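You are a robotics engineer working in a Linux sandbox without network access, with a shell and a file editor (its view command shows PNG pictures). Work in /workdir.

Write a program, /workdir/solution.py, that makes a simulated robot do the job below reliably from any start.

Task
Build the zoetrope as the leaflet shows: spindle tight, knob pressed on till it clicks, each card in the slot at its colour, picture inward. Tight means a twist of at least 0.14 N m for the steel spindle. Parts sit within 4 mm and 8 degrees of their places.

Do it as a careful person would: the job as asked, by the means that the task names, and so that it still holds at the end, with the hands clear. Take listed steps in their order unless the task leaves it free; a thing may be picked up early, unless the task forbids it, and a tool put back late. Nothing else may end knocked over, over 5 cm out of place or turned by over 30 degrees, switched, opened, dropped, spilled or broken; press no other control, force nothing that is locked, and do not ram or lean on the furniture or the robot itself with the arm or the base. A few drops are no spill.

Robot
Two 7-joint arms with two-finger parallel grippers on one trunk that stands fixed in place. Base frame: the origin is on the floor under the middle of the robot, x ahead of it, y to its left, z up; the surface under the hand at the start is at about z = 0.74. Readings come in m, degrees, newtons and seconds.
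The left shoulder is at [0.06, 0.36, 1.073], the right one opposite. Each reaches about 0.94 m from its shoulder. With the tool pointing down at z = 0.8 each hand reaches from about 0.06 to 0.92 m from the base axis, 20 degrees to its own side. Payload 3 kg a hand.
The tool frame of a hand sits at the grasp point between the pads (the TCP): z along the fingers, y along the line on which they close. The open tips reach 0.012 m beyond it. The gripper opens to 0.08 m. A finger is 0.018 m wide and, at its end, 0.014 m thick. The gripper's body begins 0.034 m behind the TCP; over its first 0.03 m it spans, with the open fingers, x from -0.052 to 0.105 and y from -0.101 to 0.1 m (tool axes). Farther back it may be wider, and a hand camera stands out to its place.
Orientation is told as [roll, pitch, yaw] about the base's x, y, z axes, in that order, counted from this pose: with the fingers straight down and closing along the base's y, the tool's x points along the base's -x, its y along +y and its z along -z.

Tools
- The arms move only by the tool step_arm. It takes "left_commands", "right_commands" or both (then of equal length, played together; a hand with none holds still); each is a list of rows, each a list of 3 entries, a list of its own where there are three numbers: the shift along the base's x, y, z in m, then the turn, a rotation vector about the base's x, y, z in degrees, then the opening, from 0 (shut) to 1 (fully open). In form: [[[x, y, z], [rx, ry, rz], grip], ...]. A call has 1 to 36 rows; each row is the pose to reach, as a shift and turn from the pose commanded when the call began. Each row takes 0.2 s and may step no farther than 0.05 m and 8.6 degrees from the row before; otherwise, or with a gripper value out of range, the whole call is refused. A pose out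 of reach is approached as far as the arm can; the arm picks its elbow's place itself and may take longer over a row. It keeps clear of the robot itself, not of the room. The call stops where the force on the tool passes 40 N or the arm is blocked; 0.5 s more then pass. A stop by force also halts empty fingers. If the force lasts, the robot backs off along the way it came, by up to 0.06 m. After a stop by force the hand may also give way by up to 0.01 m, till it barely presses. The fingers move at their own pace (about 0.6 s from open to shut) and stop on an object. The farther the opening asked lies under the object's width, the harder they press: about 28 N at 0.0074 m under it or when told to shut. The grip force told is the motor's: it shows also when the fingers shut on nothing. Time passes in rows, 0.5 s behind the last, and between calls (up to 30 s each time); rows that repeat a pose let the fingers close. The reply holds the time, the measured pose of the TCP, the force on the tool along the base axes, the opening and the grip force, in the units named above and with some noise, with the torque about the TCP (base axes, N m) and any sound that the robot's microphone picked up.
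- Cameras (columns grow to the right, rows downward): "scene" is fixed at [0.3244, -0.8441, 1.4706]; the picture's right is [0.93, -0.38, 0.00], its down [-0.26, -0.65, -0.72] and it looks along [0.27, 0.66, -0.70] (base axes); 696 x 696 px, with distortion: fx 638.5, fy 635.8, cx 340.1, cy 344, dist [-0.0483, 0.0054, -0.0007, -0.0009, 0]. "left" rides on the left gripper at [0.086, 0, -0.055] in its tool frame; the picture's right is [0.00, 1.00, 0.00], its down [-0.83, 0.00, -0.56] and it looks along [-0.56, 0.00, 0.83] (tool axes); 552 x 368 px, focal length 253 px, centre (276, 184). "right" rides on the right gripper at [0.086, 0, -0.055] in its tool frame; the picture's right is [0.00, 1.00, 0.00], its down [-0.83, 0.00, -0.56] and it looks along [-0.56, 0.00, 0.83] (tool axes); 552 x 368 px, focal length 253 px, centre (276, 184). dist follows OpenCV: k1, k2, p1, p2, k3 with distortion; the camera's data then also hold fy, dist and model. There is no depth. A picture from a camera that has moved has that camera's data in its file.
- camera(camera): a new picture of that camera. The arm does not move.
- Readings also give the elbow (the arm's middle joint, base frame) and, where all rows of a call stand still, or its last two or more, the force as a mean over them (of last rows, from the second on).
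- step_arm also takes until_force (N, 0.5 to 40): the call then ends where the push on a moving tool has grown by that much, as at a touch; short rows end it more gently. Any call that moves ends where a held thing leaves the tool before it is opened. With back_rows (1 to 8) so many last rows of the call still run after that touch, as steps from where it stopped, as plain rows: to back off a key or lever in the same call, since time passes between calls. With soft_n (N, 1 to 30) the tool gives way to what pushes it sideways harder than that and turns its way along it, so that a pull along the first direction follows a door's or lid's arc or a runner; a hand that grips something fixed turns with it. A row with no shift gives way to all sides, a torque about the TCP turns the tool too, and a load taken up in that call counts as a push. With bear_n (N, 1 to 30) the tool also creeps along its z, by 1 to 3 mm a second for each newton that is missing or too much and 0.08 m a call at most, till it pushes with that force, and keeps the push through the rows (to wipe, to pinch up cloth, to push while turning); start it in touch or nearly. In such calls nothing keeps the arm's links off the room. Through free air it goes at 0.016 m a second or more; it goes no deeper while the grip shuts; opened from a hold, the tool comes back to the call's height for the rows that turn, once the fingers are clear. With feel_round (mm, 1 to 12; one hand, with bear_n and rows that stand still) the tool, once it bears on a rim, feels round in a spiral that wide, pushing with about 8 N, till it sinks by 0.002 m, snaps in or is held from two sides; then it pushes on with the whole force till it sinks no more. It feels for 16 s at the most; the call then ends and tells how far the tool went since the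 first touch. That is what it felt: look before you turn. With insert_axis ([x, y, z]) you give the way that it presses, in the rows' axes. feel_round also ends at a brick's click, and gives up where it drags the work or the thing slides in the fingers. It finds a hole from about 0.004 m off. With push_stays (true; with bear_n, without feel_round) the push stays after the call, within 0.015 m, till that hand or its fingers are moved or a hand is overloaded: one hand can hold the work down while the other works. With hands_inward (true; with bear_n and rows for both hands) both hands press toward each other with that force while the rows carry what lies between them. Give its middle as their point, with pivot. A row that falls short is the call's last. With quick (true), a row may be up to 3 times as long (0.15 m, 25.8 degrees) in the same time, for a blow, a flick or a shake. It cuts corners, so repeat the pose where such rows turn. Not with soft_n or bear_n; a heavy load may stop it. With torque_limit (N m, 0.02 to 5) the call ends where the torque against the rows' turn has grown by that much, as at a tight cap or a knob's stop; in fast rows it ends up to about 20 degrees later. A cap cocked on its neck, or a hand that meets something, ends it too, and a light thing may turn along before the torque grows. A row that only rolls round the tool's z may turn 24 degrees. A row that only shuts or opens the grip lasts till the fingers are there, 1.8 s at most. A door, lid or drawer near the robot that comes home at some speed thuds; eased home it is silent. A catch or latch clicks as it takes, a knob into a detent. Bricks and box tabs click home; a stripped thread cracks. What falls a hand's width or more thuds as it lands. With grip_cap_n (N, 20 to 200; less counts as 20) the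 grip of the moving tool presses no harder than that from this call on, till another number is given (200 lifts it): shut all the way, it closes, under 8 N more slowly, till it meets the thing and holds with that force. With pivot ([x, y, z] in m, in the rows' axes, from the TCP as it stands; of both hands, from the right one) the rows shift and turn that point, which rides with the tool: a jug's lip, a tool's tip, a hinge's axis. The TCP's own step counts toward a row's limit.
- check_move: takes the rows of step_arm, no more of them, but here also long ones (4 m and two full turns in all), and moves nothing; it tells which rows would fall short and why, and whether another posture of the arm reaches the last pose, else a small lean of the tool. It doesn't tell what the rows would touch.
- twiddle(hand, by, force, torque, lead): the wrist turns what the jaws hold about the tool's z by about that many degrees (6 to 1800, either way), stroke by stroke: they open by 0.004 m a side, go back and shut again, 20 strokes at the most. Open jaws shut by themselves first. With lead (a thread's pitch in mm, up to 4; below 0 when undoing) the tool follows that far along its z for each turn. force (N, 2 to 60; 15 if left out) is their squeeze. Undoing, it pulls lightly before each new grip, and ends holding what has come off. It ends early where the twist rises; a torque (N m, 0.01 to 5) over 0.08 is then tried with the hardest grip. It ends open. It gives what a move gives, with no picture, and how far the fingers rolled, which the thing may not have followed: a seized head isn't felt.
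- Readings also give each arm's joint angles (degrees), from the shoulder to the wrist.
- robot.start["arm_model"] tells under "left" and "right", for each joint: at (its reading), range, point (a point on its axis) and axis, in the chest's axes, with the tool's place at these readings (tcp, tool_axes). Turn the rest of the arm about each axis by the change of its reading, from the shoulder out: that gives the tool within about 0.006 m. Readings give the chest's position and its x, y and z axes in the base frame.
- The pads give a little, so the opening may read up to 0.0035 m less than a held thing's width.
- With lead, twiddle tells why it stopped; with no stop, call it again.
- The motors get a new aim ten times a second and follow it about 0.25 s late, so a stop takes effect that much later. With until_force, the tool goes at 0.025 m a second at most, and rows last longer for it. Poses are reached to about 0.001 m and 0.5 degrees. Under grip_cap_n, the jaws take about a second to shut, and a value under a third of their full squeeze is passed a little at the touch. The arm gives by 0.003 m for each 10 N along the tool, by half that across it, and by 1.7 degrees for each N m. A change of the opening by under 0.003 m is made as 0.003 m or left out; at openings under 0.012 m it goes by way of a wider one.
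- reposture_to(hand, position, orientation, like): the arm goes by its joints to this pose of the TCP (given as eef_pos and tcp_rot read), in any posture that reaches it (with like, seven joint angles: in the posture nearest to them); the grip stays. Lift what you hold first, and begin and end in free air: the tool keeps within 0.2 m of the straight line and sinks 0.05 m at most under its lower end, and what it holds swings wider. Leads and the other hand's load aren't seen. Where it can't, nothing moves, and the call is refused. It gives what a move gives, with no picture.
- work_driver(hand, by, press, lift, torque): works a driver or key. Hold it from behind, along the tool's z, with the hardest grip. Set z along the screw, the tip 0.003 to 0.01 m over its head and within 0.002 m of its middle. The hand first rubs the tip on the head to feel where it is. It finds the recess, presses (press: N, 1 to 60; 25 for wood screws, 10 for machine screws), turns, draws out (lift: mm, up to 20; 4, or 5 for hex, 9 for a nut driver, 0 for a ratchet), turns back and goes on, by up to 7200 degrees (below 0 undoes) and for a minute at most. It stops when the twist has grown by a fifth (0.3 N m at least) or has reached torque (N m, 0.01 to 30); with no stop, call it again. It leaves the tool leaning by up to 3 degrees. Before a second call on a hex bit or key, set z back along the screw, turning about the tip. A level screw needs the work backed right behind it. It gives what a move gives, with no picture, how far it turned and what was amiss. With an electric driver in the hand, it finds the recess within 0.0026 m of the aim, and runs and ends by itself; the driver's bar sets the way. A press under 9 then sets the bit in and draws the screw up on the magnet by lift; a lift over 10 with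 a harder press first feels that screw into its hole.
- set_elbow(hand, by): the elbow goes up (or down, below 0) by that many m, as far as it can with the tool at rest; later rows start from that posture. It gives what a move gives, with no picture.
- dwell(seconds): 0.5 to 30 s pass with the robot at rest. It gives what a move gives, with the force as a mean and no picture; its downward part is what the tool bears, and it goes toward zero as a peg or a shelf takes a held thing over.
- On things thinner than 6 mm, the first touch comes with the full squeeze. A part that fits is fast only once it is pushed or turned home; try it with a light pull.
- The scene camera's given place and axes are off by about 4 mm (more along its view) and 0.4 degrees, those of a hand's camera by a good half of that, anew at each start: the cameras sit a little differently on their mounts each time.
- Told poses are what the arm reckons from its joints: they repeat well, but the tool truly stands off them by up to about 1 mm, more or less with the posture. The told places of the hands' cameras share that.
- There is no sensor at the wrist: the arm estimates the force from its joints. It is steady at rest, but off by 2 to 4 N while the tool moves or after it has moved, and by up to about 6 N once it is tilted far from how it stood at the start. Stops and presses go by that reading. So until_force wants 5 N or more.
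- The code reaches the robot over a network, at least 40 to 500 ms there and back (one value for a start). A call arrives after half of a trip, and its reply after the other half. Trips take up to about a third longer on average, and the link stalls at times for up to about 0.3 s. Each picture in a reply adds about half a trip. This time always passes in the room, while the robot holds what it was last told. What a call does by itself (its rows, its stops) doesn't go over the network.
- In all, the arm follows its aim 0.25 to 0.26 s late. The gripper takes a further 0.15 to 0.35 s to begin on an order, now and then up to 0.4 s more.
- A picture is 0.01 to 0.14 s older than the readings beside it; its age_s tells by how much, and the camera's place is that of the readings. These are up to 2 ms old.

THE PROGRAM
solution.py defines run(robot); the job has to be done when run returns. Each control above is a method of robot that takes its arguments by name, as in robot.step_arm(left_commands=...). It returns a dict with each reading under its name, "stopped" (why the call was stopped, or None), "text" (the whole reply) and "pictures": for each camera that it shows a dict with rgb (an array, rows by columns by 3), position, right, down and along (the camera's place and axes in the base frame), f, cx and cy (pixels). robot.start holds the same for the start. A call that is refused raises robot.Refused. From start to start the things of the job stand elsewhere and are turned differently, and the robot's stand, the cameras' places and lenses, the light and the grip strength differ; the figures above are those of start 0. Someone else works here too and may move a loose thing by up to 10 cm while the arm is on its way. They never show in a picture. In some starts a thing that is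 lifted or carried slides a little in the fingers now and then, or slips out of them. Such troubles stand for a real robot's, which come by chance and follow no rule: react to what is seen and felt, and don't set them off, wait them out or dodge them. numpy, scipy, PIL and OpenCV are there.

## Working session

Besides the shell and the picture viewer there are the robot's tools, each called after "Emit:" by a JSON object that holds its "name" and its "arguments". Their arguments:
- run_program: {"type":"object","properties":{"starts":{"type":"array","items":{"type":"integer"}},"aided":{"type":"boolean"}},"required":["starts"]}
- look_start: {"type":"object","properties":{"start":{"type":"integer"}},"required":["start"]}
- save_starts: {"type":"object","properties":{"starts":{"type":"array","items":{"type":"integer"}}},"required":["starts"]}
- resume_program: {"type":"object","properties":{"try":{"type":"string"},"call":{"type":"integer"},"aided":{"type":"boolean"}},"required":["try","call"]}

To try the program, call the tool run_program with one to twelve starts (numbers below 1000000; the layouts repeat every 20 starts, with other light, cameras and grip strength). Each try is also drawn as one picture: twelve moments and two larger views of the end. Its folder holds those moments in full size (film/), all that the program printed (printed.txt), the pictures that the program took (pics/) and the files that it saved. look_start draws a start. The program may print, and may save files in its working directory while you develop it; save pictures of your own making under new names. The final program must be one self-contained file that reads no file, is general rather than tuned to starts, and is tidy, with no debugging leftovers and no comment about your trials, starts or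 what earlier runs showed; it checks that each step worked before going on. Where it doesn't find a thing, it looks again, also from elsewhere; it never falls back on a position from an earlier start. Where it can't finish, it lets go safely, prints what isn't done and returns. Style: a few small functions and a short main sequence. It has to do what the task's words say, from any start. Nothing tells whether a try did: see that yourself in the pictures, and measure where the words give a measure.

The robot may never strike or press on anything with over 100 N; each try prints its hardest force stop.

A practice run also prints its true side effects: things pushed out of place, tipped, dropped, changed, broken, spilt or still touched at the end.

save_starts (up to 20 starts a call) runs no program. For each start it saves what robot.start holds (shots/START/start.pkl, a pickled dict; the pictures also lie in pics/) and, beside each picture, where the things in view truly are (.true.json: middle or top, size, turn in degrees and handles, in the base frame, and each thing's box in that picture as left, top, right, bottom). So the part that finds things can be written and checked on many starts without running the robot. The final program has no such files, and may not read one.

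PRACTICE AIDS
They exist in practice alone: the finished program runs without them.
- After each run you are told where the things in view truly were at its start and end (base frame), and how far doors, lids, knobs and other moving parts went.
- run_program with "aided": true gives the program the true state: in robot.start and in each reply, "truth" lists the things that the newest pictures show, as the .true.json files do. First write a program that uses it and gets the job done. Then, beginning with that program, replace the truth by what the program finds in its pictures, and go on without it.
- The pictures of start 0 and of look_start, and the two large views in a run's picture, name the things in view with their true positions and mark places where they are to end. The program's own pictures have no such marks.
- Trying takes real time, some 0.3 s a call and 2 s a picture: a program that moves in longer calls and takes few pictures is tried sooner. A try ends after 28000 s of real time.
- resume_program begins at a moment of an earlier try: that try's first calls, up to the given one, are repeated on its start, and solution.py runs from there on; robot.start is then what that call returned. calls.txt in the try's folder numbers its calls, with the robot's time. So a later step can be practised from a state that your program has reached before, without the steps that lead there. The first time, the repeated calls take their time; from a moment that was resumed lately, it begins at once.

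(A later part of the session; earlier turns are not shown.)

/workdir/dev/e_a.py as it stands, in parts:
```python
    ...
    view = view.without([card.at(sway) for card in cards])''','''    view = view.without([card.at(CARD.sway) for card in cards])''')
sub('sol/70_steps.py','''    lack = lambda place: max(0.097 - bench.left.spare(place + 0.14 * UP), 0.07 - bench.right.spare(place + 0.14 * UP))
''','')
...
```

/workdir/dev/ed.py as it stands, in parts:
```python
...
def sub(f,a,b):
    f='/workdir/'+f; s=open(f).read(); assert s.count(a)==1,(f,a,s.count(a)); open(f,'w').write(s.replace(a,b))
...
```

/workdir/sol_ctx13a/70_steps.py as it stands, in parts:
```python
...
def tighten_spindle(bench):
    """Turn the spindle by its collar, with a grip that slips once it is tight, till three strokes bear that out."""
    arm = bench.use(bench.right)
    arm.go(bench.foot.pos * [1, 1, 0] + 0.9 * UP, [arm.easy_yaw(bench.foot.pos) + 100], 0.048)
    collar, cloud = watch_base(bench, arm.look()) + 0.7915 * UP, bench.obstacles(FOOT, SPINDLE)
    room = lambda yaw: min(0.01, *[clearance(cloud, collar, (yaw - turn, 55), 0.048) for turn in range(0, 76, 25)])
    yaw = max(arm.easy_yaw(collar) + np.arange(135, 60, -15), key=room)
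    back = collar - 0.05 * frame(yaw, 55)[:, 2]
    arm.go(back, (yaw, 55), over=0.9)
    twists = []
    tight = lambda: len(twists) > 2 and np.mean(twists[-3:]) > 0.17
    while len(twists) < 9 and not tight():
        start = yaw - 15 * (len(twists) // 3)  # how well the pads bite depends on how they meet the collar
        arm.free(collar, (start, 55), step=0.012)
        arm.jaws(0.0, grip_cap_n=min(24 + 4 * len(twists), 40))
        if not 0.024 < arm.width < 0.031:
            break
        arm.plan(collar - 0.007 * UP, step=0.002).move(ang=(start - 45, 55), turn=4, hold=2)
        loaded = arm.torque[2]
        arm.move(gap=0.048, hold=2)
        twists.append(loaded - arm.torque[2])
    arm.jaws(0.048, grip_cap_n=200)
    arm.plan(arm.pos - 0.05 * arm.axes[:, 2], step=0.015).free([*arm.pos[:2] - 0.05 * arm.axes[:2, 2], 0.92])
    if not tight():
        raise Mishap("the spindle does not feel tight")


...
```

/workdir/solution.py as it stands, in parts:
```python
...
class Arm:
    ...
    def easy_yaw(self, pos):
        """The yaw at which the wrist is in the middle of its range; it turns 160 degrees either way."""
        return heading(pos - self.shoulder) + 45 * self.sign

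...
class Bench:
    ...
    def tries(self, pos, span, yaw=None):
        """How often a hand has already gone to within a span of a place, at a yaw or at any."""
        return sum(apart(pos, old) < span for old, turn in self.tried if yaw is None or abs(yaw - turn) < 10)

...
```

Emit:
{"name": "run_program", "arguments": {"starts": [401,404,406,410,417,419], "aided": true}}

```text
start 401: the program ran to its end; ended at 1718 s after 789 calls; force stops 0; side effects: none; picture: runs/059_start401/film.png
truly, at the start (base frame, m): zoetrope foot middle [0.659, -0.01, 0.757], turned -41.0 degrees; brass bearing ring middle [0.525, -0.258, 0.763], turned -75.0 degrees; red zoetrope card middle [0.516, 0.435, 0.788], turned -89.0 degrees; orange zoetrope card middle [0.585, 0.292, 0.788], turned -89.0 degrees; yellow zoetrope card middle [0.715, 0.366, 0.788], turned -89.0 degrees; green zoetrope card middle [0.582, 0.436, 0.788], turned -89.0 degrees; teal zoetrope card middle [0.651, 0.293, 0.788], turned -89.0 degrees; blue zoetrope card middle [0.517, 0.363, 0.788], turned -89.0 degrees; purple zoetrope card middle [0.648, 0.437, 0.788], turned -89.0 degrees; pink zoetrope card middle [0.717, 0.294, 0.788], turned -89.0 degrees; brown zoetrope card middle [0.583, 0.364, 0.788], turned -89.0 degrees; grey zoetrope card middle [0.714, 0.438, 0.788], turned -89.0 degrees; white zoetrope card middle [0.519, 0.291, 0.788], turned -89.0 degrees; black zoetrope card middle [0.649, 0.365, 0.788], turned -89.0 degrees; slotted zoetrope dish middle [0.657, -0.335, 0.773], turned 0.0 degrees; steel spindle middle [0.526, -0.147, 0.751], turned -24.0 degrees
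truly, at the end (base frame, m): zoetrope foot middle [0.66, -0.012, 0.757], turned -42.0 degrees; red zoetrope card middle [0.68, 0.064, 0.845], turned -15.0 degrees; orange zoetrope card middle [0.714, 0.042, 0.845], turned -45.0 degrees; yellow zoetrope card middle [0.74, 0.01, 0.845], turned -75.0 degrees; green zoetrope card middle [0.74, -0.033, 0.845], turned -105.0 degrees; teal zoetrope card middle [0.719, -0.07, 0.845], turned -135.0 degrees; blue zoetrope card middle [0.683, -0.091, 0.845], turned -165.0 degrees; purple zoetrope card middle [0.64, -0.092, 0.845], turned 165.0 degrees; pink zoetrope card middle [0.603, -0.07, 0.845], turned 135.0 degrees; brown zoetrope card middle [0.585, -0.033, 0.845], turned 105.0 degrees; grey zoetrope card middle [0.587, 0.007, 0.845], turned 75.0 degrees; white zoetrope card middle [0.605, 0.043, 0.845], turned 45.0 degrees; black zoetrope card middle [0.639, 0.067, 0.845], turned 15.0 degrees; slotted zoetrope dish middle [0.661, -0.012, 0.813], turned -15.0 degrees; spindle knob middle [0.66, -0.012, 0.838], turned -57.0 degrees; zoetrope card board middle [0.623, 0.364, 0.749], turned -89.0 degrees
ring: test drop
ring: the ring is not in its place
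orange: test drop
orange: the orange card is not in its slot
purple: test drop
purple: the purple card is not in its slot
pink: test drop
The zoetrope is built.

start 404: the program ran to its end; ended at 2055 s after 1041 calls; force stops 0; side effects: none; picture: runs/059_start404/film.png
truly, at the start (base frame, m): zoetrope foot middle [0.651, -0.027, 0.757], turned -175.0 degrees; brass bearing ring middle [0.609, -0.154, 0.752], turned 171.0 degrees; red zoetrope card middle [0.505, 0.355, 0.788], turned -83.0 degrees; orange zoetrope card middle [0.587, 0.219, 0.788], turned -83.0 degrees; yellow zoetrope card middle [0.71, 0.306, 0.788], turned -83.0 degrees; green zoetrope card middle [0.571, 0.362, 0.788], turned -83.0 degrees; teal zoetrope card middle [0.653, 0.227, 0.788], turned -83.0 degrees; blue zoetrope card middle [0.514, 0.283, 0.788], turned -83.0 degrees; purple zoetrope card middle [0.637, 0.37, 0.788], turned -83.0 degrees; pink zoetrope card middle [0.718, 0.234, 0.788], turned -83.0 degrees; brown zoetrope card middle [0.579, 0.291, 0.788], turned -83.0 degrees; grey zoetrope card middle [0.702, 0.377, 0.788], turned -83.0 degrees; white zoetrope card middle [0.522, 0.212, 0.788], turned -83.0 degrees; black zoetrope card middle [0.645, 0.298, 0.788], turned -83.0 degrees; slotted zoetrope dish middle [0.693, -0.302, 0.773], turned -106.0 degrees; steel spindle middle [0.541, -0.136, 0.758], turned 90.0 degrees
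truly, at the end (base frame, m): zoetrope foot middle [0.668, -0.08, 0.757], turned -176.0 degrees; red zoetrope card middle [0.688, -0.007, 0.845], turned -15.0 degrees; orange zoetrope card middle [0.722, -0.027, 0.845], turned -45.0 degrees; yellow zoetrope card middle [0.748, -0.059, 0.845], turned -75.0 degrees; green zoetrope card middle [0.748, -0.102, 0.845], turned -105.0 degrees; teal zoetrope card middle [0.727, -0.138, 0.845], turned -135.0 degrees; blue zoetrope card middle [0.69, -0.16, 0.845], turned -165.0 degrees; purple zoetrope card middle [0.645, 0.02, 0.779], turned 7.0 degrees; pink zoetrope card middle [0.614, -0.135, 0.845], turned 135.0 degrees; brown zoetrope card middle [0.589, -0.103, 0.845], turned 105.0 degrees; grey zoetrope card middle [0.595, -0.062, 0.845], turned 75.0 degrees; white zoetrope card middle [0.61, -0.024, 0.845], turned 45.0 degrees; black zoetrope card middle [0.647, -0.005, 0.845], turned 15.0 degrees; slotted zoetrope dish middle [0.668, -0.081, 0.813], turned -15.0 degrees; spindle knob middle [0.668, -0.08, 0.838], turned -83.0 degrees; zoetrope parts board middle [0.602, -0.286, 0.749], turned -100.0 degrees
spindle: test drop
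spindle: the spindle is not in its place
red: test drop
red: the red card is not in its slot
red: the left arm stopped in row 3 (left hand): the held thing left the tool; the commanded pose is now the measured one
red: the red card is not in its slot
orange: test drop
orange: the orange card is not in its slot
purple: test drop
purple: the purple card is not in its slot
purple: the fallen card is not to be got at
purple: the fallen card is not to be got at
purple: the fallen card is not to be got at
purple: the fallen card is not to be got at
Not done: purple

start 406: the program ran to its end; ended at 420 s after 216 calls; force stops 0; side effects: none; picture: runs/059_start406/film.png
truly, at the start (base frame, m): zoetrope foot middle [0.686, -0.082, 0.757], turned -35.0 degrees; brass bearing ring middle [0.697, -0.372, 0.763], turned 33.0 degrees; red zoetrope card middle [0.519, 0.317, 0.788], turned -81.0 degrees; orange zoetrope card middle [0.606, 0.185, 0.788], turned -81.0 degrees; yellow zoetrope card middle [0.725, 0.276, 0.788], turned -81.0 degrees; green zoetrope card middle [0.584, 0.327, 0.788], turned -81.0 degrees; teal zoetrope card middle [0.671, 0.195, 0.788], turned -81.0 degrees; blue zoetrope card middle [0.53, 0.246, 0.788], turned -81.0 degrees; purple zoetrope card middle [0.649, 0.337, 0.788], turned -81.0 degrees; pink zoetrope card middle [0.736, 0.205, 0.788], turned -81.0 degrees; brown zoetrope card middle [0.595, 0.256, 0.788], turned -81.0 degrees; grey zoetrope card middle [0.715, 0.347, 0.788], turned -81.0 degrees; white zoetrope card middle [0.54, 0.175, 0.788], turned -81.0 degrees; black zoetrope card middle [0.66, 0.266, 0.788], turned -81.0 degrees; slotted zoetrope dish middle [0.649, -0.499, 0.773], turned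 67.0 degrees; steel spindle middle [0.488, -0.338, 0.786], turned -106.0 degrees
truly, at the end (base frame, m): zoetrope foot middle [0.557, -0.066, 0.757], turned -34.0 degrees; brass bearing ring middle [0.697, -0.372, 0.763], turned 33.0 degrees; yellow zoetrope card middle [0.725, 0.276, 0.788], turned -81.0 degrees; blue zoetrope card middle [0.53, 0.246, 0.788], turned -81.0 degrees; white zoetrope card middle [0.54, 0.175, 0.788], turned -81.0 degrees; slotted zoetrope dish middle [0.649, -0.499, 0.773], turned 67.0 degrees; steel spindle middle [0.557, -0.066, 0.802], turned 139.0 degrees; spindle knob middle [0.476, -0.596, 0.752], turned 153.0 degrees; zoetrope parts board middle [0.577, -0.436, 0.749], turned -106.0 degrees; zoetrope card board middle [0.635, 0.262, 0.749], turned -81.0 degrees
right camera: the pictures of the foot disagree
tightening: the right arm does not reach
tightening: the right arm does not reach
tightening: the right arm does not reach
tightening: the right arm does not reach
tightening: the right arm does not reach
tightening: the right arm does not reach
Not done: tightening, ring, dish, knob, click, red, orange, yellow, green, teal, blue, purple, pink, brown, grey, white, black

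start 410: the program ran to its end; ended at 2290 s after 1114 calls; force stops 0; side effects: none; picture: runs/059_start410/film.png
truly, at the start (base frame, m): zoetrope foot middle [0.726, 0.037, 0.757], turned 54.0 degrees; brass bearing ring middle [0.487, -0.411, 0.752], turned -90.0 degrees; red zoetrope card middle [0.602, 0.404, 0.788], turned -91.0 degrees; orange zoetrope card middle [0.665, 0.259, 0.788], turned -91.0 degrees; yellow zoetrope card middle [0.798, 0.328, 0.788], turned -91.0 degrees; green zoetrope card middle [0.668, 0.403, 0.788], turned -91.0 degrees; teal zoetrope card middle [0.731, 0.257, 0.788], turned -91.0 degrees; blue zoetrope card middle [0.6, 0.332, 0.788], turned -91.0 degrees; purple zoetrope card middle [0.734, 0.401, 0.788], turned -91.0 degrees; pink zoetrope card middle [0.797, 0.256, 0.788], turned -91.0 degrees; brown zoetrope card middle [0.666, 0.331, 0.788], turned -91.0 degrees; grey zoetrope card middle [0.8, 0.4, 0.788], turned -91.0 degrees; white zoetrope card middle [0.599, 0.26, 0.788], turned -91.0 degrees; black zoetrope card middle [0.732, 0.329, 0.788], turned -91.0 degrees; slotted zoetrope dish middle [0.662, -0.259, 0.773], turned 89.0 degrees; steel spindle middle [0.532, -0.292, 0.786], turned -89.0 degrees
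truly, at the end (base frame, m): zoetrope foot middle [0.652, 0.032, 0.757], turned 55.0 degrees; red zoetrope card middle [0.676, 0.107, 0.845], turned -19.0 degrees; orange zoetrope card middle [0.713, 0.087, 0.845], turned -49.0 degrees; yellow zoetrope card middle [0.73, 0.049, 0.845], turned -79.0 degrees; green zoetrope card middle [0.73, 0.006, 0.845], turned -109.0 degrees; teal zoetrope card middle [0.681, 0.006, 0.833], turned -139.0 degrees; blue zoetrope card middle [0.668, -0.048, 0.845], turned -169.0 degrees; purple zoetrope card middle [0.626, -0.046, 0.845], turned 161.0 degrees; pink zoetrope card middle [0.595, -0.018, 0.845], turned 131.0 degrees; brown zoetrope card middle [0.571, 0.016, 0.845], turned 101.0 degrees; grey zoetrope card middle [0.574, 0.058, 0.845], turned 71.0 degrees; white zoetrope card middle [0.598, 0.094, 0.845], turned 41.0 degrees; black zoetrope card middle [0.637, 0.107, 0.845], turned 11.0 degrees; slotted zoetrope dish middle [0.652, 0.032, 0.813], turned -19.0 degrees; spindle knob middle [0.652, 0.032, 0.838], turned 99.0 degrees; zoetrope parts board middle [0.646, -0.36, 0.749], turned -89.0 degrees
dish: test drop
dish: the dish is not in its place
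dish: the dish does not go in
yellow: test drop
yellow: the yellow card is not in its slot
yellow: the card is not to be found
teal: the fingers met something before the card
teal: the teal card is not in its slot
teal: the fingers met something before the card
teal: the teal card is not in its slot
teal: the fingers met something before the card
teal: the teal card is not in its slot
teal: the fingers met something before the card
teal: the teal card is not in its slot
teal: the fingers met something before the card
teal: the teal card is not in its slot
teal: the fingers met something before the card
teal: the teal card is not in its slot
white: test drop
white: the white card is not in its slot
yellow: the fallen card is not to be got at
teal: test drop
teal: the teal card is not in its slot
teal: the fallen card is not to be got at
teal: the fallen card is not to be got at
teal: the fallen card is not to be got at
Not done: teal

start 417: the program ran to its end; ended at 3915 s after 1781 calls; force stops 0; side effects: none; picture: runs/059_start417/film.png
truly, at the start (base frame, m): zoetrope foot middle [0.672, 0.056, 0.757], turned -1.0 degrees; brass bearing ring middle [0.588, -0.419, 0.763], turned -44.0 degrees; red zoetrope card middle [0.552, 0.454, 0.788], turned -109.0 degrees; orange zoetrope card middle [0.569, 0.296, 0.788], turned -109.0 degrees; yellow zoetrope card middle [0.717, 0.322, 0.788], turned -109.0 degrees; green zoetrope card middle [0.615, 0.433, 0.788], turned -109.0 degrees; teal zoetrope card middle [0.631, 0.275, 0.788], turned -109.0 degrees; blue zoetrope card middle [0.529, 0.386, 0.788], turned -109.0 degrees; purple zoetrope card middle [0.677, 0.412, 0.788], turned -109.0 degrees; pink zoetrope card middle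 [0.694, 0.254, 0.788], turned -109.0 degrees; brown zoetrope card middle [0.592, 0.365, 0.788], turned -109.0 degrees; grey zoetrope card middle [0.74, 0.391, 0.788], turned -109.0 degrees; white zoetrope card middle [0.506, 0.318, 0.788], turned -109.0 degrees; black zoetrope card middle [0.654, 0.344, 0.788], turned -109.0 degrees; slotted zoetrope dish middle [0.721, -0.309, 0.773], turned -3.0 degrees; steel spindle middle [0.571, -0.166, 0.76], turned 101.0 degrees
truly, at the end (base frame, m): zoetrope foot middle [0.642, 0.038, 0.757], turned -3.0 degrees; red zoetrope card middle [0.654, 0.079, 0.831], turned -15.0 degrees; orange zoetrope card middle [0.7, 0.096, 0.845], turned -45.0 degrees; yellow zoetrope card middle [0.722, 0.059, 0.845], turned -75.0 degrees; green zoetrope card middle [0.722, 0.016, 0.845], turned -105.0 degrees; teal zoetrope card middle [0.398, 0.696, 0.741], turned 42.0 degrees; blue zoetrope card middle [0.663, -0.041, 0.845], turned -165.0 degrees; purple zoetrope card middle [0.621, -0.041, 0.845], turned 165.0 degrees; pink zoetrope card middle [0.584, -0.02, 0.845], turned 135.0 degrees; brown zoetrope card middle [0.563, 0.017, 0.845], turned 105.0 degrees; grey zoetrope card middle [0.633, 0.129, 0.782], turned 7.0 degrees; white zoetrope card middle [0.584, 0.096, 0.845], turned 45.0 degrees; black zoetrope card middle [0.623, 0.114, 0.845], turned 15.0 degrees; slotted zoetrope dish middle [0.642, 0.038, 0.813], turned -15.0 degrees; spindle knob middle [0.642, 0.038, 0.838], turned 113.0 degrees; zoetrope card board middle [0.63, 0.352, 0.749], turned -109.0 degrees
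ring: test drop
ring: the ring is not in its place
red: test drop
red: the red card is not in its slot
red: the fallen card is not to be got at
orange: test drop
orange: the orange card is not in its slot
teal: the work was out of sight
teal: the work was out of sight
teal: the work was out of sight
teal: the work was out of sight
teal: the work was out of sight
teal: the work was out of sight
grey: test drop
grey: the grey card is not in its slot
grey: the fingers missed the card
grey: the grey card is not in its slot
grey: the fingers missed the card
grey: the grey card is not in its slot
grey: the fingers missed the card
grey: the grey card is not in its slot
grey: the fingers missed the card
grey: the grey card is not in its slot
grey: the fingers missed the card
grey: the grey card is not in its slot
red: the fallen card is not to be got at
teal: the card is not to be found
grey: the fingers missed the card
grey: the grey card is not in its slot
grey: the fingers missed the card
grey: the grey card is not in its slot
grey: the card is not to be found
red: the fallen card is not to be got at
teal: the card is not to be found
grey: the card is not to be found
red: the fallen card is not to be got at
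teal: the card is not to be found
grey: the card is not to be found
Not done: red, teal, grey

start 419: the program ran to its end; ended at 2115 s after 920 calls; force stops 0; side effects: none; picture: runs/059_start419/film.png
truly, at the start (base frame, m): zoetrope foot middle [0.586, 0.007, 0.757], turned 94.0 degrees; brass bearing ring middle [0.528, -0.361, 0.763], turned 22.0 degrees; red zoetrope card middle [0.546, 0.401, 0.788], turned -91.0 degrees; orange zoetrope card middle [0.61, 0.256, 0.788], turned -91.0 degrees; yellow zoetrope card middle [0.743, 0.326, 0.788], turned -91.0 degrees; green zoetrope card middle [0.612, 0.4, 0.788], turned -91.0 degrees; teal zoetrope card middle [0.676, 0.255, 0.788], turned -91.0 degrees; blue zoetrope card middle [0.545, 0.329, 0.788], turned -91.0 degrees; purple zoetrope card middle [0.678, 0.399, 0.788], turned -91.0 degrees; pink zoetrope card middle [0.742, 0.254, 0.788], turned -91.0 degrees; brown zoetrope card middle [0.611, 0.328, 0.788], turned -91.0 degrees; grey zoetrope card middle [0.744, 0.398, 0.788], turned -91.0 degrees; white zoetrope card middle [0.544, 0.257, 0.788], turned -91.0 degrees; black zoetrope card middle [0.677, 0.327, 0.788], turned -91.0 degrees; slotted zoetrope dish middle [0.668, -0.173, 0.773], turned -2.0 degrees; steel spindle middle [0.505, -0.22, 0.786], turned -76.0 degrees
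truly, at the end (base frame, m): zoetrope foot middle [0.58, -0.047, 0.757], turned 96.0 degrees; red zoetrope card middle [0.6, 0.032, 0.845], turned -15.0 degrees; orange zoetrope card middle [0.637, 0.012, 0.845], turned -45.0 degrees; yellow zoetrope card middle [0.659, -0.025, 0.845], turned -75.0 degrees; green zoetrope card middle [0.66, -0.067, 0.845], turned -105.0 degrees; teal zoetrope card middle [0.639, -0.105, 0.845], turned -135.0 degrees; blue zoetrope card middle [0.602, -0.127, 0.845], turned -165.0 degrees; purple zoetrope card middle [0.561, -0.121, 0.845], turned 165.0 degrees; pink zoetrope card middle [0.522, -0.106, 0.845], turned 135.0 degrees; brown zoetrope card middle [0.501, -0.069, 0.845], turned 105.0 degrees; grey zoetrope card middle [0.614, 0.158, 0.741], turned -35.0 degrees; white zoetrope card middle [0.522, 0.009, 0.845], turned 45.0 degrees; black zoetrope card middle [0.559, 0.028, 0.845], turned 15.0 degrees; slotted zoetrope dish middle [0.58, -0.047, 0.813], turned -15.0 degrees; spindle knob middle [0.58, -0.047, 0.838], turned -87.0 degrees; zoetrope card board middle [0.651, 0.327, 0.749], turned -91.0 degrees
knob: test drop
knob: the knob is not in its place
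yellow: test drop
yellow: the yellow card is not in its slot
grey: test drop
grey: the grey card is not in its slot
grey: the fallen card is not to be got at
white: test drop
white: the white card is not in its slot
grey: the fallen card is not to be got at
grey: the fallen card is not to be got at
grey: the fallen card is not to be got at
Not done: grey
```

```bash
cd /workdir && cat sol/*.py > solution.py && cut -c1-330 runs/059_start406/log.txt | sed -n 1,60p
```

```text
== survey #0 t0 real0
      swing 2 l [0.38 0.38 0.99] [ -3 -35   0 165   0  50  -4] park
   #14 p5 survey_parts foot [ 0.6847 -0.0827  0.74  ] s0.78 err[-1.3 -0.7  0. ] tilt0
      dish [ 0.6482 -0.5005  0.758 ] s0.84 err[-0.8 -1.5  0. ] tilt0
      spindle [ 0.4876 -0.3394  0.765 ] s0.69 err[-0.4 -1.4  0. ] tilt0 [0.25, 0.25, 0.23, 0.2, 0.17, 0.03]
      ring [ 0.6967 -0.3729  0.763 ] s0.74 err[-0.3 -0.9  0. ] tilt0 [0.48, 0.14, 0.08, 0.08, 0.04]
      knob [ 0.4758 -0.5976  0.7518] s0.66 [0.16, 0.14]
      swing 16 r [ 0.38 -0.38  0.99] [ -4 -35   1 165   1  50  -4] park
   #24 p9 survey_cards whi0 blu1 red2 ora3 bro4 gre5 tea6 bla7 pur8 pin9 yel10 gre11 rack [0.6254 0.2576 0.758 ] 0.64
== right camera #24 t45.3 real92
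      swing 26 l [0.38 0.38 0.99] [ -3 -36   0 165   0  50  -4] park
   #35 p12 shut_on foot [ 0.6849 -0.0828  0.74  ] s0.73 err[-1.1 -0.8  0. ] tilt0 w0.0403 ang[0. 0. 0.] held[ 0.1 -0.  35.6]
   #36 p13 regard err[-1.1 -0.   0. ] tilt0 -> foot [ 0.6849 -0.082   0.74  ] s0.00 err[-1.1 -0.   0. ] tilt0 0.72 d [0. 0. 0.] pitch -0.0
!! #53 right camera: the pictures of the foot disagree
   #66 p25 calibrate foot [ 0.5549 -0.0661  0.74  ] s0.86 err[-0.1 -0.1  0. ] tilt0 [ 1.1  1.5 -0.3] [0.04 0.   0.08]
== left camera #66 t108.3 real184
      swing 68 r [ 0.38 -0.38  0.99] [ -3 -35   0 165   0  50  -3] park
   #80 p31 calibrate foot [ 0.5556 -0.0657  0.74  ] s0.81 err[0.6 0.3 0. ] tilt0 [0.7 0.9 3.9] [-0.23  0.35  0.31]
== spindle #80 t130.1 real216
      swing 82 l [0.38 0.38 0.99] [ -4 -35   0 165   0  50  -4] park
   #86 p33 inspect spindle [ 0.4888 -0.3381  0.765 ] s0.67 err[ 0.8 -0.1  0. ] tilt0
   #91 p34 shut_on spindle [ 0.4889 -0.338   0.765 ] s0.72 err[ 0.9 -0.   0. ] tilt0 w0.0076 ang[0. 0. 0.] held[-0.2 -0.  36.8]
   #92 p35 regard err[0.9 0.2 0. ] tilt0 -> spindle [ 0.4889 -0.3378  0.765 ] s0.00 err[0.9 0.2 0. ] tilt0 0.51 d [0. 0. 0.] pitch 0.1
   #96 p36 regard err[-1.1 -0.  -0.2] tilt0 -> spindle [ 0.5558 -0.0661  0.8298] s0.00 err[-1.1 -0.  -0.2] tilt0 0.51 d [0. 0. 0.] pitch 0.1
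   #96 p36 watch_base foot [ 0.5549 -0.0662  0.74  ] s0.65 err[-0.1 -0.2  0. ] tilt0
   #99 p36 lower spindle [ 0.5548 -0.0663  0.7885] s0.00 err[-0.2 -0.3 -0.5] tilt0 above2.0 F[-0.1 -2.1 -2.1]
== screwing #105 t178.2 real298
   #109 p38 watch_base foot [ 0.5556 -0.0657  0.74  ] s0.58 err[0.6 0.3 0. ] tilt0
   #111 p38 shut_on spindle [ 0.5556 -0.0657  0.789 ] s0.54 err[0.6 0.3 1. ] tilt0 w0.0076 ang[231.   0.   0.] held[-0.4  0.  37.1]
   #118 p39 watch_base foot [ 0.5555 -0.0656  0.74  ] s0.59 err[-0.5  0.4  0. ] tilt0
   #120 p39 shut_on spindle [ 0.5555 -0.0656  0.7881] s0.57 err[-0.5  0.4  1.1] tilt0 w0.0076 ang[231.   0.   0.] held[ 0.3 -0.  36.4]
   #127 p40 watch_base foot [ 0.5561 -0.0659  0.74  ] s0.56 err[0.1 0.1 0. ] tilt0
   #129 p40 shut_on spindle [ 0.5561 -0.0659  0.7869] s0.58 err[0.1 0.1 0.9] tilt0 w0.0076 ang[231.   0.   0.] held[-0.6  0.  36.5]
   #136 p41 watch_base foot [ 0.5562 -0.0655  0.74  ] s0.56 err[0.2 0.5 0. ] tilt0
   #138 p41 shut_on spindle [ 0.5562 -0.0655  0.786 ] s0.57 err[0.2 0.5 1. ] tilt0 w0.0076 ang[231.   0.   0.] held[-0.3 -0.  36. ]
   #145 p42 watch_base foot [ 0.5563 -0.0658  0.74  ] s0.55 err[0.3 0.2 0. ] tilt0
   #147 p42 shut_on spindle [ 0.5563 -0.0658  0.7854] s0.55 err[0.3 0.2 2.4] tilt0 w0.0076 ang[231.   0.   0.] held[ 0.   0.  36.2]
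   #154 p43 watch_base foot [ 0.5565 -0.0656  0.74  ] s0.56 err[0.5 0.4 0. ] tilt0
   #156 p43 shut_on spindle [ 0.5565 -0.0656  0.7839] s0.56 err[0.5 0.4 1.9] tilt0 w0.0076 ang[231.   0.   0.] held[-0.6  0.  35.8]
   #163 p44 watch_base foot [ 0.5567 -0.0654  0.74  ] s0.56 err[-0.3  0.6  0. ] tilt0
   #165 p44 shut_on spindle [ 0.5567 -0.0654  0.7833] s0.53 err[-0.3  0.6  2.3] tilt0 w0.0076 ang[231.   0.   0.] held[ 0.  -0.  36.1]
== tightening #169 t285.3 real482
   #172 p45 watch_base foot [ 0.5569 -0.0657  0.74  ] s0.63 err[-0.1  0.3  0. ] tilt0
      REACH 174 right row 5 (row 5: joint 5 at its end (1 is at the shoulder); short by 0.01 m and 0.0 degrees) [0.5431, -0.0741, 0.8041] [-0.1, 54.9, -149.7] [-52.4, 80.2, 65.8, 134.2, -163.7, 45.5, -89.4]
!! #174 tightening: the right arm does not reach
      swing 177 r [ 0.54 -0.07  1.03] [  39    3   -9  151   -1  -29 -179] recover
   #179 p46 watch_base foot [ 0.5569 -0.0658  0.74  ] s0.64 err[-0.1  0.2  0. ] tilt0
      REACH 181 right row 5 (row 5: joint 5 at its end (1 is at the shoulder); short by 0.008 m and 0.0 degrees) [0.5454, -0.0731, 0.8024] [0.2, 54.9, -149.2] [-53.8, 84.0, 66.2, 133.9, -163.8, 46.3, -93.6]
!! #181 tightening: the right arm does not reach
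      swing 184 r [ 0.55 -0.07  1.03] [  43    3  -12  151    0  -29 -179] recover
   #186 p47 watch_base foot [ 0.5567 -0.0659  0.74  ] s0.63 err[-0.3  0.1  0. ] tilt0
      REACH 188 right row 5 (row 5: joint 5 at its end (1 is at the shoulder); short by 0.01 m and 0.0 degrees) [0.5426, -0.0743, 0.8035] [0.1, 55.1, -149.1] [-52.9, 81.2, 65.8, 134.3, -164.2, 45.4, -90.5]
!! #188 tightening: the right arm does not reach
      swing 191 r [ 0.54 -0.07  1.03] [  47    3  -17  151   -2  -29 -178] recover
   #193 p48 watch_base foot [ 0.557  -0.0658  0.74  ] s0.64 err[0.  0.2 0. ] tilt0
      REACH 195 right row 5 (row 5: joint 5 at its end (1 is at the shoulder); short by 0.011 m and 0.0 degrees) [0.5431, -0.0749, 0.8042] [-0.1, 54.9, -149.3] [-52.5, 79.9, 65.7, 134.1, -163.8, 44.9, -89.4]
!! #195 tightening: the right arm does not reach
      swing 198 r [ 0.54 -0.07  1.03] [  42    3  -12  151   -3  -28 -177] recover
   #200 p49 watch_base foot [ 0.5569 -0.0658  0.74  ] s0.63 err[-0.1  0.2  0. ] tilt0
      REACH 202 right row 4 (row 4: joint 5 at its end (1 is at the shoulder); short by 0.008 m and 0.0 degrees) [0.538, -0.0771, 0.8081] [0.3, 55.3, -149.1] [-55.1, 83.2, 66.5, 135.9, -164.2, 46.7, -93.1]
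```

```bash
cd /workdir && python - <<'E'
import sys; sys.path.insert(0,'dev')
from ed import sub
sub('sol/70_steps.py','''    yaw = max(arm.easy_yaw(collar) + np.arange(135, 60, -15), key=room)
''','''    merit = lambda yaw: room(yaw) - 0.003 * bench.tries(collar, 0.01, yaw)
    yaw = max(arm.easy_yaw(collar) + np.arange(135, 60, -15), key=merit)
    bench.tried.append((collar, yaw))
''')
E
cat sol/*.py > solution.py && python -m py_compile solution.py && diff runs/058_start1040/solution.py solution.py
```

```text
1565c1565,1567
<     yaw = max(arm.easy_yaw(collar) + np.arange(135, 60, -15), key=room)
---
>     merit = lambda yaw: room(yaw) - 0.003 * bench.tries(collar, 0.01, yaw)
>     yaw = max(arm.easy_yaw(collar) + np.arange(135, 60, -15), key=merit)
>     bench.tried.append((collar, yaw))
```

Emit:
{"name": "run_program", "arguments": {"starts": [406,1056]}}

```text
start 406: the program ran to its end; ended at 838 s after 498 calls; force stops 0; side effects: none; picture: runs/060_start406/film.png
truly, at the start (base frame, m): zoetrope foot middle [0.686, -0.082, 0.757], turned -35.0 degrees; brass bearing ring middle [0.697, -0.372, 0.763], turned 33.0 degrees; red zoetrope card middle [0.519, 0.317, 0.788], turned -81.0 degrees; orange zoetrope card middle [0.606, 0.185, 0.788], turned -81.0 degrees; yellow zoetrope card middle [0.725, 0.276, 0.788], turned -81.0 degrees; green zoetrope card middle [0.584, 0.327, 0.788], turned -81.0 degrees; teal zoetrope card middle [0.671, 0.195, 0.788], turned -81.0 degrees; blue zoetrope card middle [0.53, 0.246, 0.788], turned -81.0 degrees; purple zoetrope card middle [0.649, 0.337, 0.788], turned -81.0 degrees; pink zoetrope card middle [0.736, 0.205, 0.788], turned -81.0 degrees; brown zoetrope card middle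 [0.595, 0.256, 0.788], turned -81.0 degrees; grey zoetrope card middle [0.715, 0.347, 0.788], turned -81.0 degrees; white zoetrope card middle [0.54, 0.175, 0.788], turned -81.0 degrees; black zoetrope card middle [0.66, 0.266, 0.788], turned -81.0 degrees; slotted zoetrope dish middle [0.649, -0.499, 0.773], turned 67.0 degrees; steel spindle middle [0.488, -0.338, 0.786], turned -106.0 degrees
truly, at the end (base frame, m): zoetrope foot middle [0.624, -0.02, 0.757], turned -35.0 degrees; red zoetrope card middle [0.643, 0.053, 0.845], turned -14.0 degrees; orange zoetrope card middle [0.681, 0.039, 0.845], turned -44.0 degrees; yellow zoetrope card middle [0.703, 0.002, 0.845], turned -74.0 degrees; green zoetrope card middle [0.703, -0.04, 0.845], turned -104.0 degrees; teal zoetrope card middle [0.682, -0.078, 0.845], turned -134.0 degrees; blue zoetrope card middle [0.646, -0.099, 0.845], turned -164.0 degrees; purple zoetrope card middle [0.603, -0.1, 0.845], turned 166.0 degrees; pink zoetrope card middle [0.567, -0.079, 0.845], turned 136.0 degrees; brown zoetrope card middle [0.551, -0.041, 0.845], turned 106.0 degrees; grey zoetrope card middle [0.544, 0.0, 0.845], turned 76.0 degrees; white zoetrope card middle [0.569, 0.033, 0.845], turned 46.0 degrees; black zoetrope card middle [0.603, 0.056, 0.845], turned 16.0 degrees; slotted zoetrope dish middle [0.624, -0.02, 0.813], turned -14.0 degrees; spindle knob middle [0.624, -0.02, 0.838], turned -106.0 degrees; zoetrope parts board middle [0.577, -0.436, 0.749], turned -106.0 degrees
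The zoetrope is built.

start 1056: the program ran to its end; ended at 853 s after 460 calls; force stops 0; side effects: none; picture: runs/060_start1056/film.png
truly, at the start (base frame, m): zoetrope foot middle [0.622, 0.034, 0.757], turned 25.0 degrees; brass bearing ring middle [0.557, -0.344, 0.763], turned 132.0 degrees; red zoetrope card middle [0.537, 0.405, 0.788], turned -84.0 degrees; orange zoetrope card middle [0.617, 0.269, 0.788], turned -84.0 degrees; yellow zoetrope card middle [0.741, 0.354, 0.788], turned -84.0 degrees; green zoetrope card middle [0.602, 0.412, 0.788], turned -84.0 degrees; teal zoetrope card middle [0.683, 0.276, 0.788], turned -84.0 degrees; blue zoetrope card middle [0.544, 0.333, 0.788], turned -84.0 degrees; purple zoetrope card middle [0.668, 0.419, 0.788], turned -84.0 degrees; pink zoetrope card middle [0.749, 0.283, 0.788], turned -84.0 degrees; brown zoetrope card middle [0.61, 0.34, 0.788], turned -84.0 degrees; grey zoetrope card middle [0.734, 0.426, 0.788], turned -84.0 degrees; white zoetrope card middle [0.552, 0.262, 0.788], turned -84.0 degrees; black zoetrope card middle [0.675, 0.347, 0.788], turned -84.0 degrees; slotted zoetrope dish middle [0.681, -0.376, 0.773], turned 67.0 degrees; steel spindle middle [0.529, -0.205, 0.786], turned -108.0 degrees
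truly, at the end (base frame, m): zoetrope foot middle [0.623, 0.035, 0.757], turned 23.0 degrees; red zoetrope card middle [0.645, 0.114, 0.845], turned -15.0 degrees; orange zoetrope card middle [0.681, 0.093, 0.845], turned -45.0 degrees; yellow zoetrope card middle [0.703, 0.057, 0.845], turned -75.0 degrees; green zoetrope card middle [0.703, 0.014, 0.845], turned -105.0 degrees; teal zoetrope card middle [0.682, -0.023, 0.845], turned -135.0 degrees; blue zoetrope card middle [0.645, -0.045, 0.845], turned -165.0 degrees; purple zoetrope card middle [0.603, -0.045, 0.845], turned 165.0 degrees; pink zoetrope card middle [0.566, -0.024, 0.845], turned 135.0 degrees; brown zoetrope card middle [0.544, 0.013, 0.845], turned 105.0 degrees; grey zoetrope card middle [0.55, 0.054, 0.845], turned 75.0 degrees; white zoetrope card middle [0.569, 0.088, 0.845], turned 45.0 degrees; black zoetrope card middle [0.604, 0.11, 0.845], turned 15.0 degrees; slotted zoetrope dish middle [0.624, 0.035, 0.813], turned -15.0 degrees; spindle knob middle [0.623, 0.035, 0.838], turned -99.0 degrees; zoetrope parts board middle [0.614, -0.307, 0.749], turned -108.0 degrees
The zoetrope is built.
```

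```bash
cd /workdir && cmp solution.py runs/060_start1056/solution.py && echo same && ls runs/059_start406/*.st && sed -n 167,171p runs/059_start406/calls.txt && python - <<'E'
import cv2,glob,numpy as np
ims=[]
for d in sorted(glob.glob('/workdir/runs/060_start*')):
    f=sorted(glob.glob(d+'/pics/*.png'))[-1]; im=cv2.imread(f); cv2.putText(im,d.split('start')[-1],(5,20),0,.7,(0,0,255),2); ims.append(im)
cv2.imwrite('/workdir/v/a.png',np.hstack(ims))
E
```

```text
same
runs/059_start406/state_0.st
runs/059_start406/state_105.st
runs/059_start406/state_169.st
runs/059_start406/state_24.st
runs/059_start406/state_66.st
runs/059_start406/state_80.st
167 282.1 s step_arm
168 283.7 s step_arm
169 285.3 s step_arm
170 290.5 s step_arm
171 293.7 s step_arm
```

View /workdir/v/a.png

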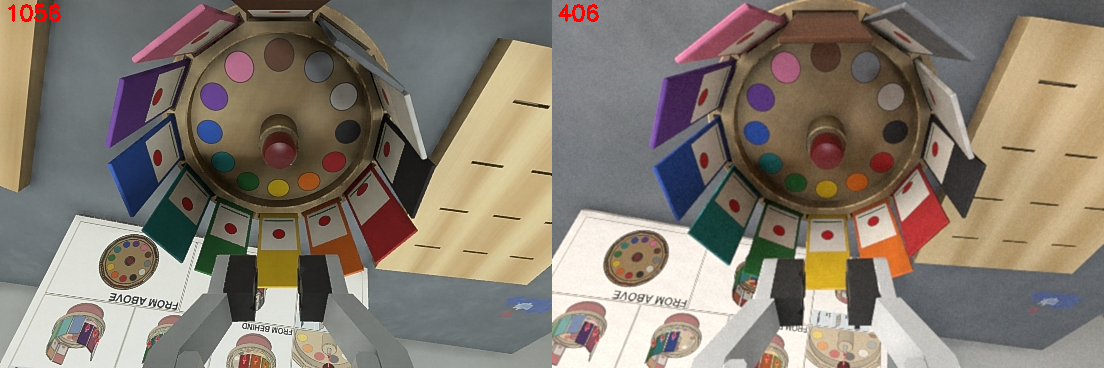

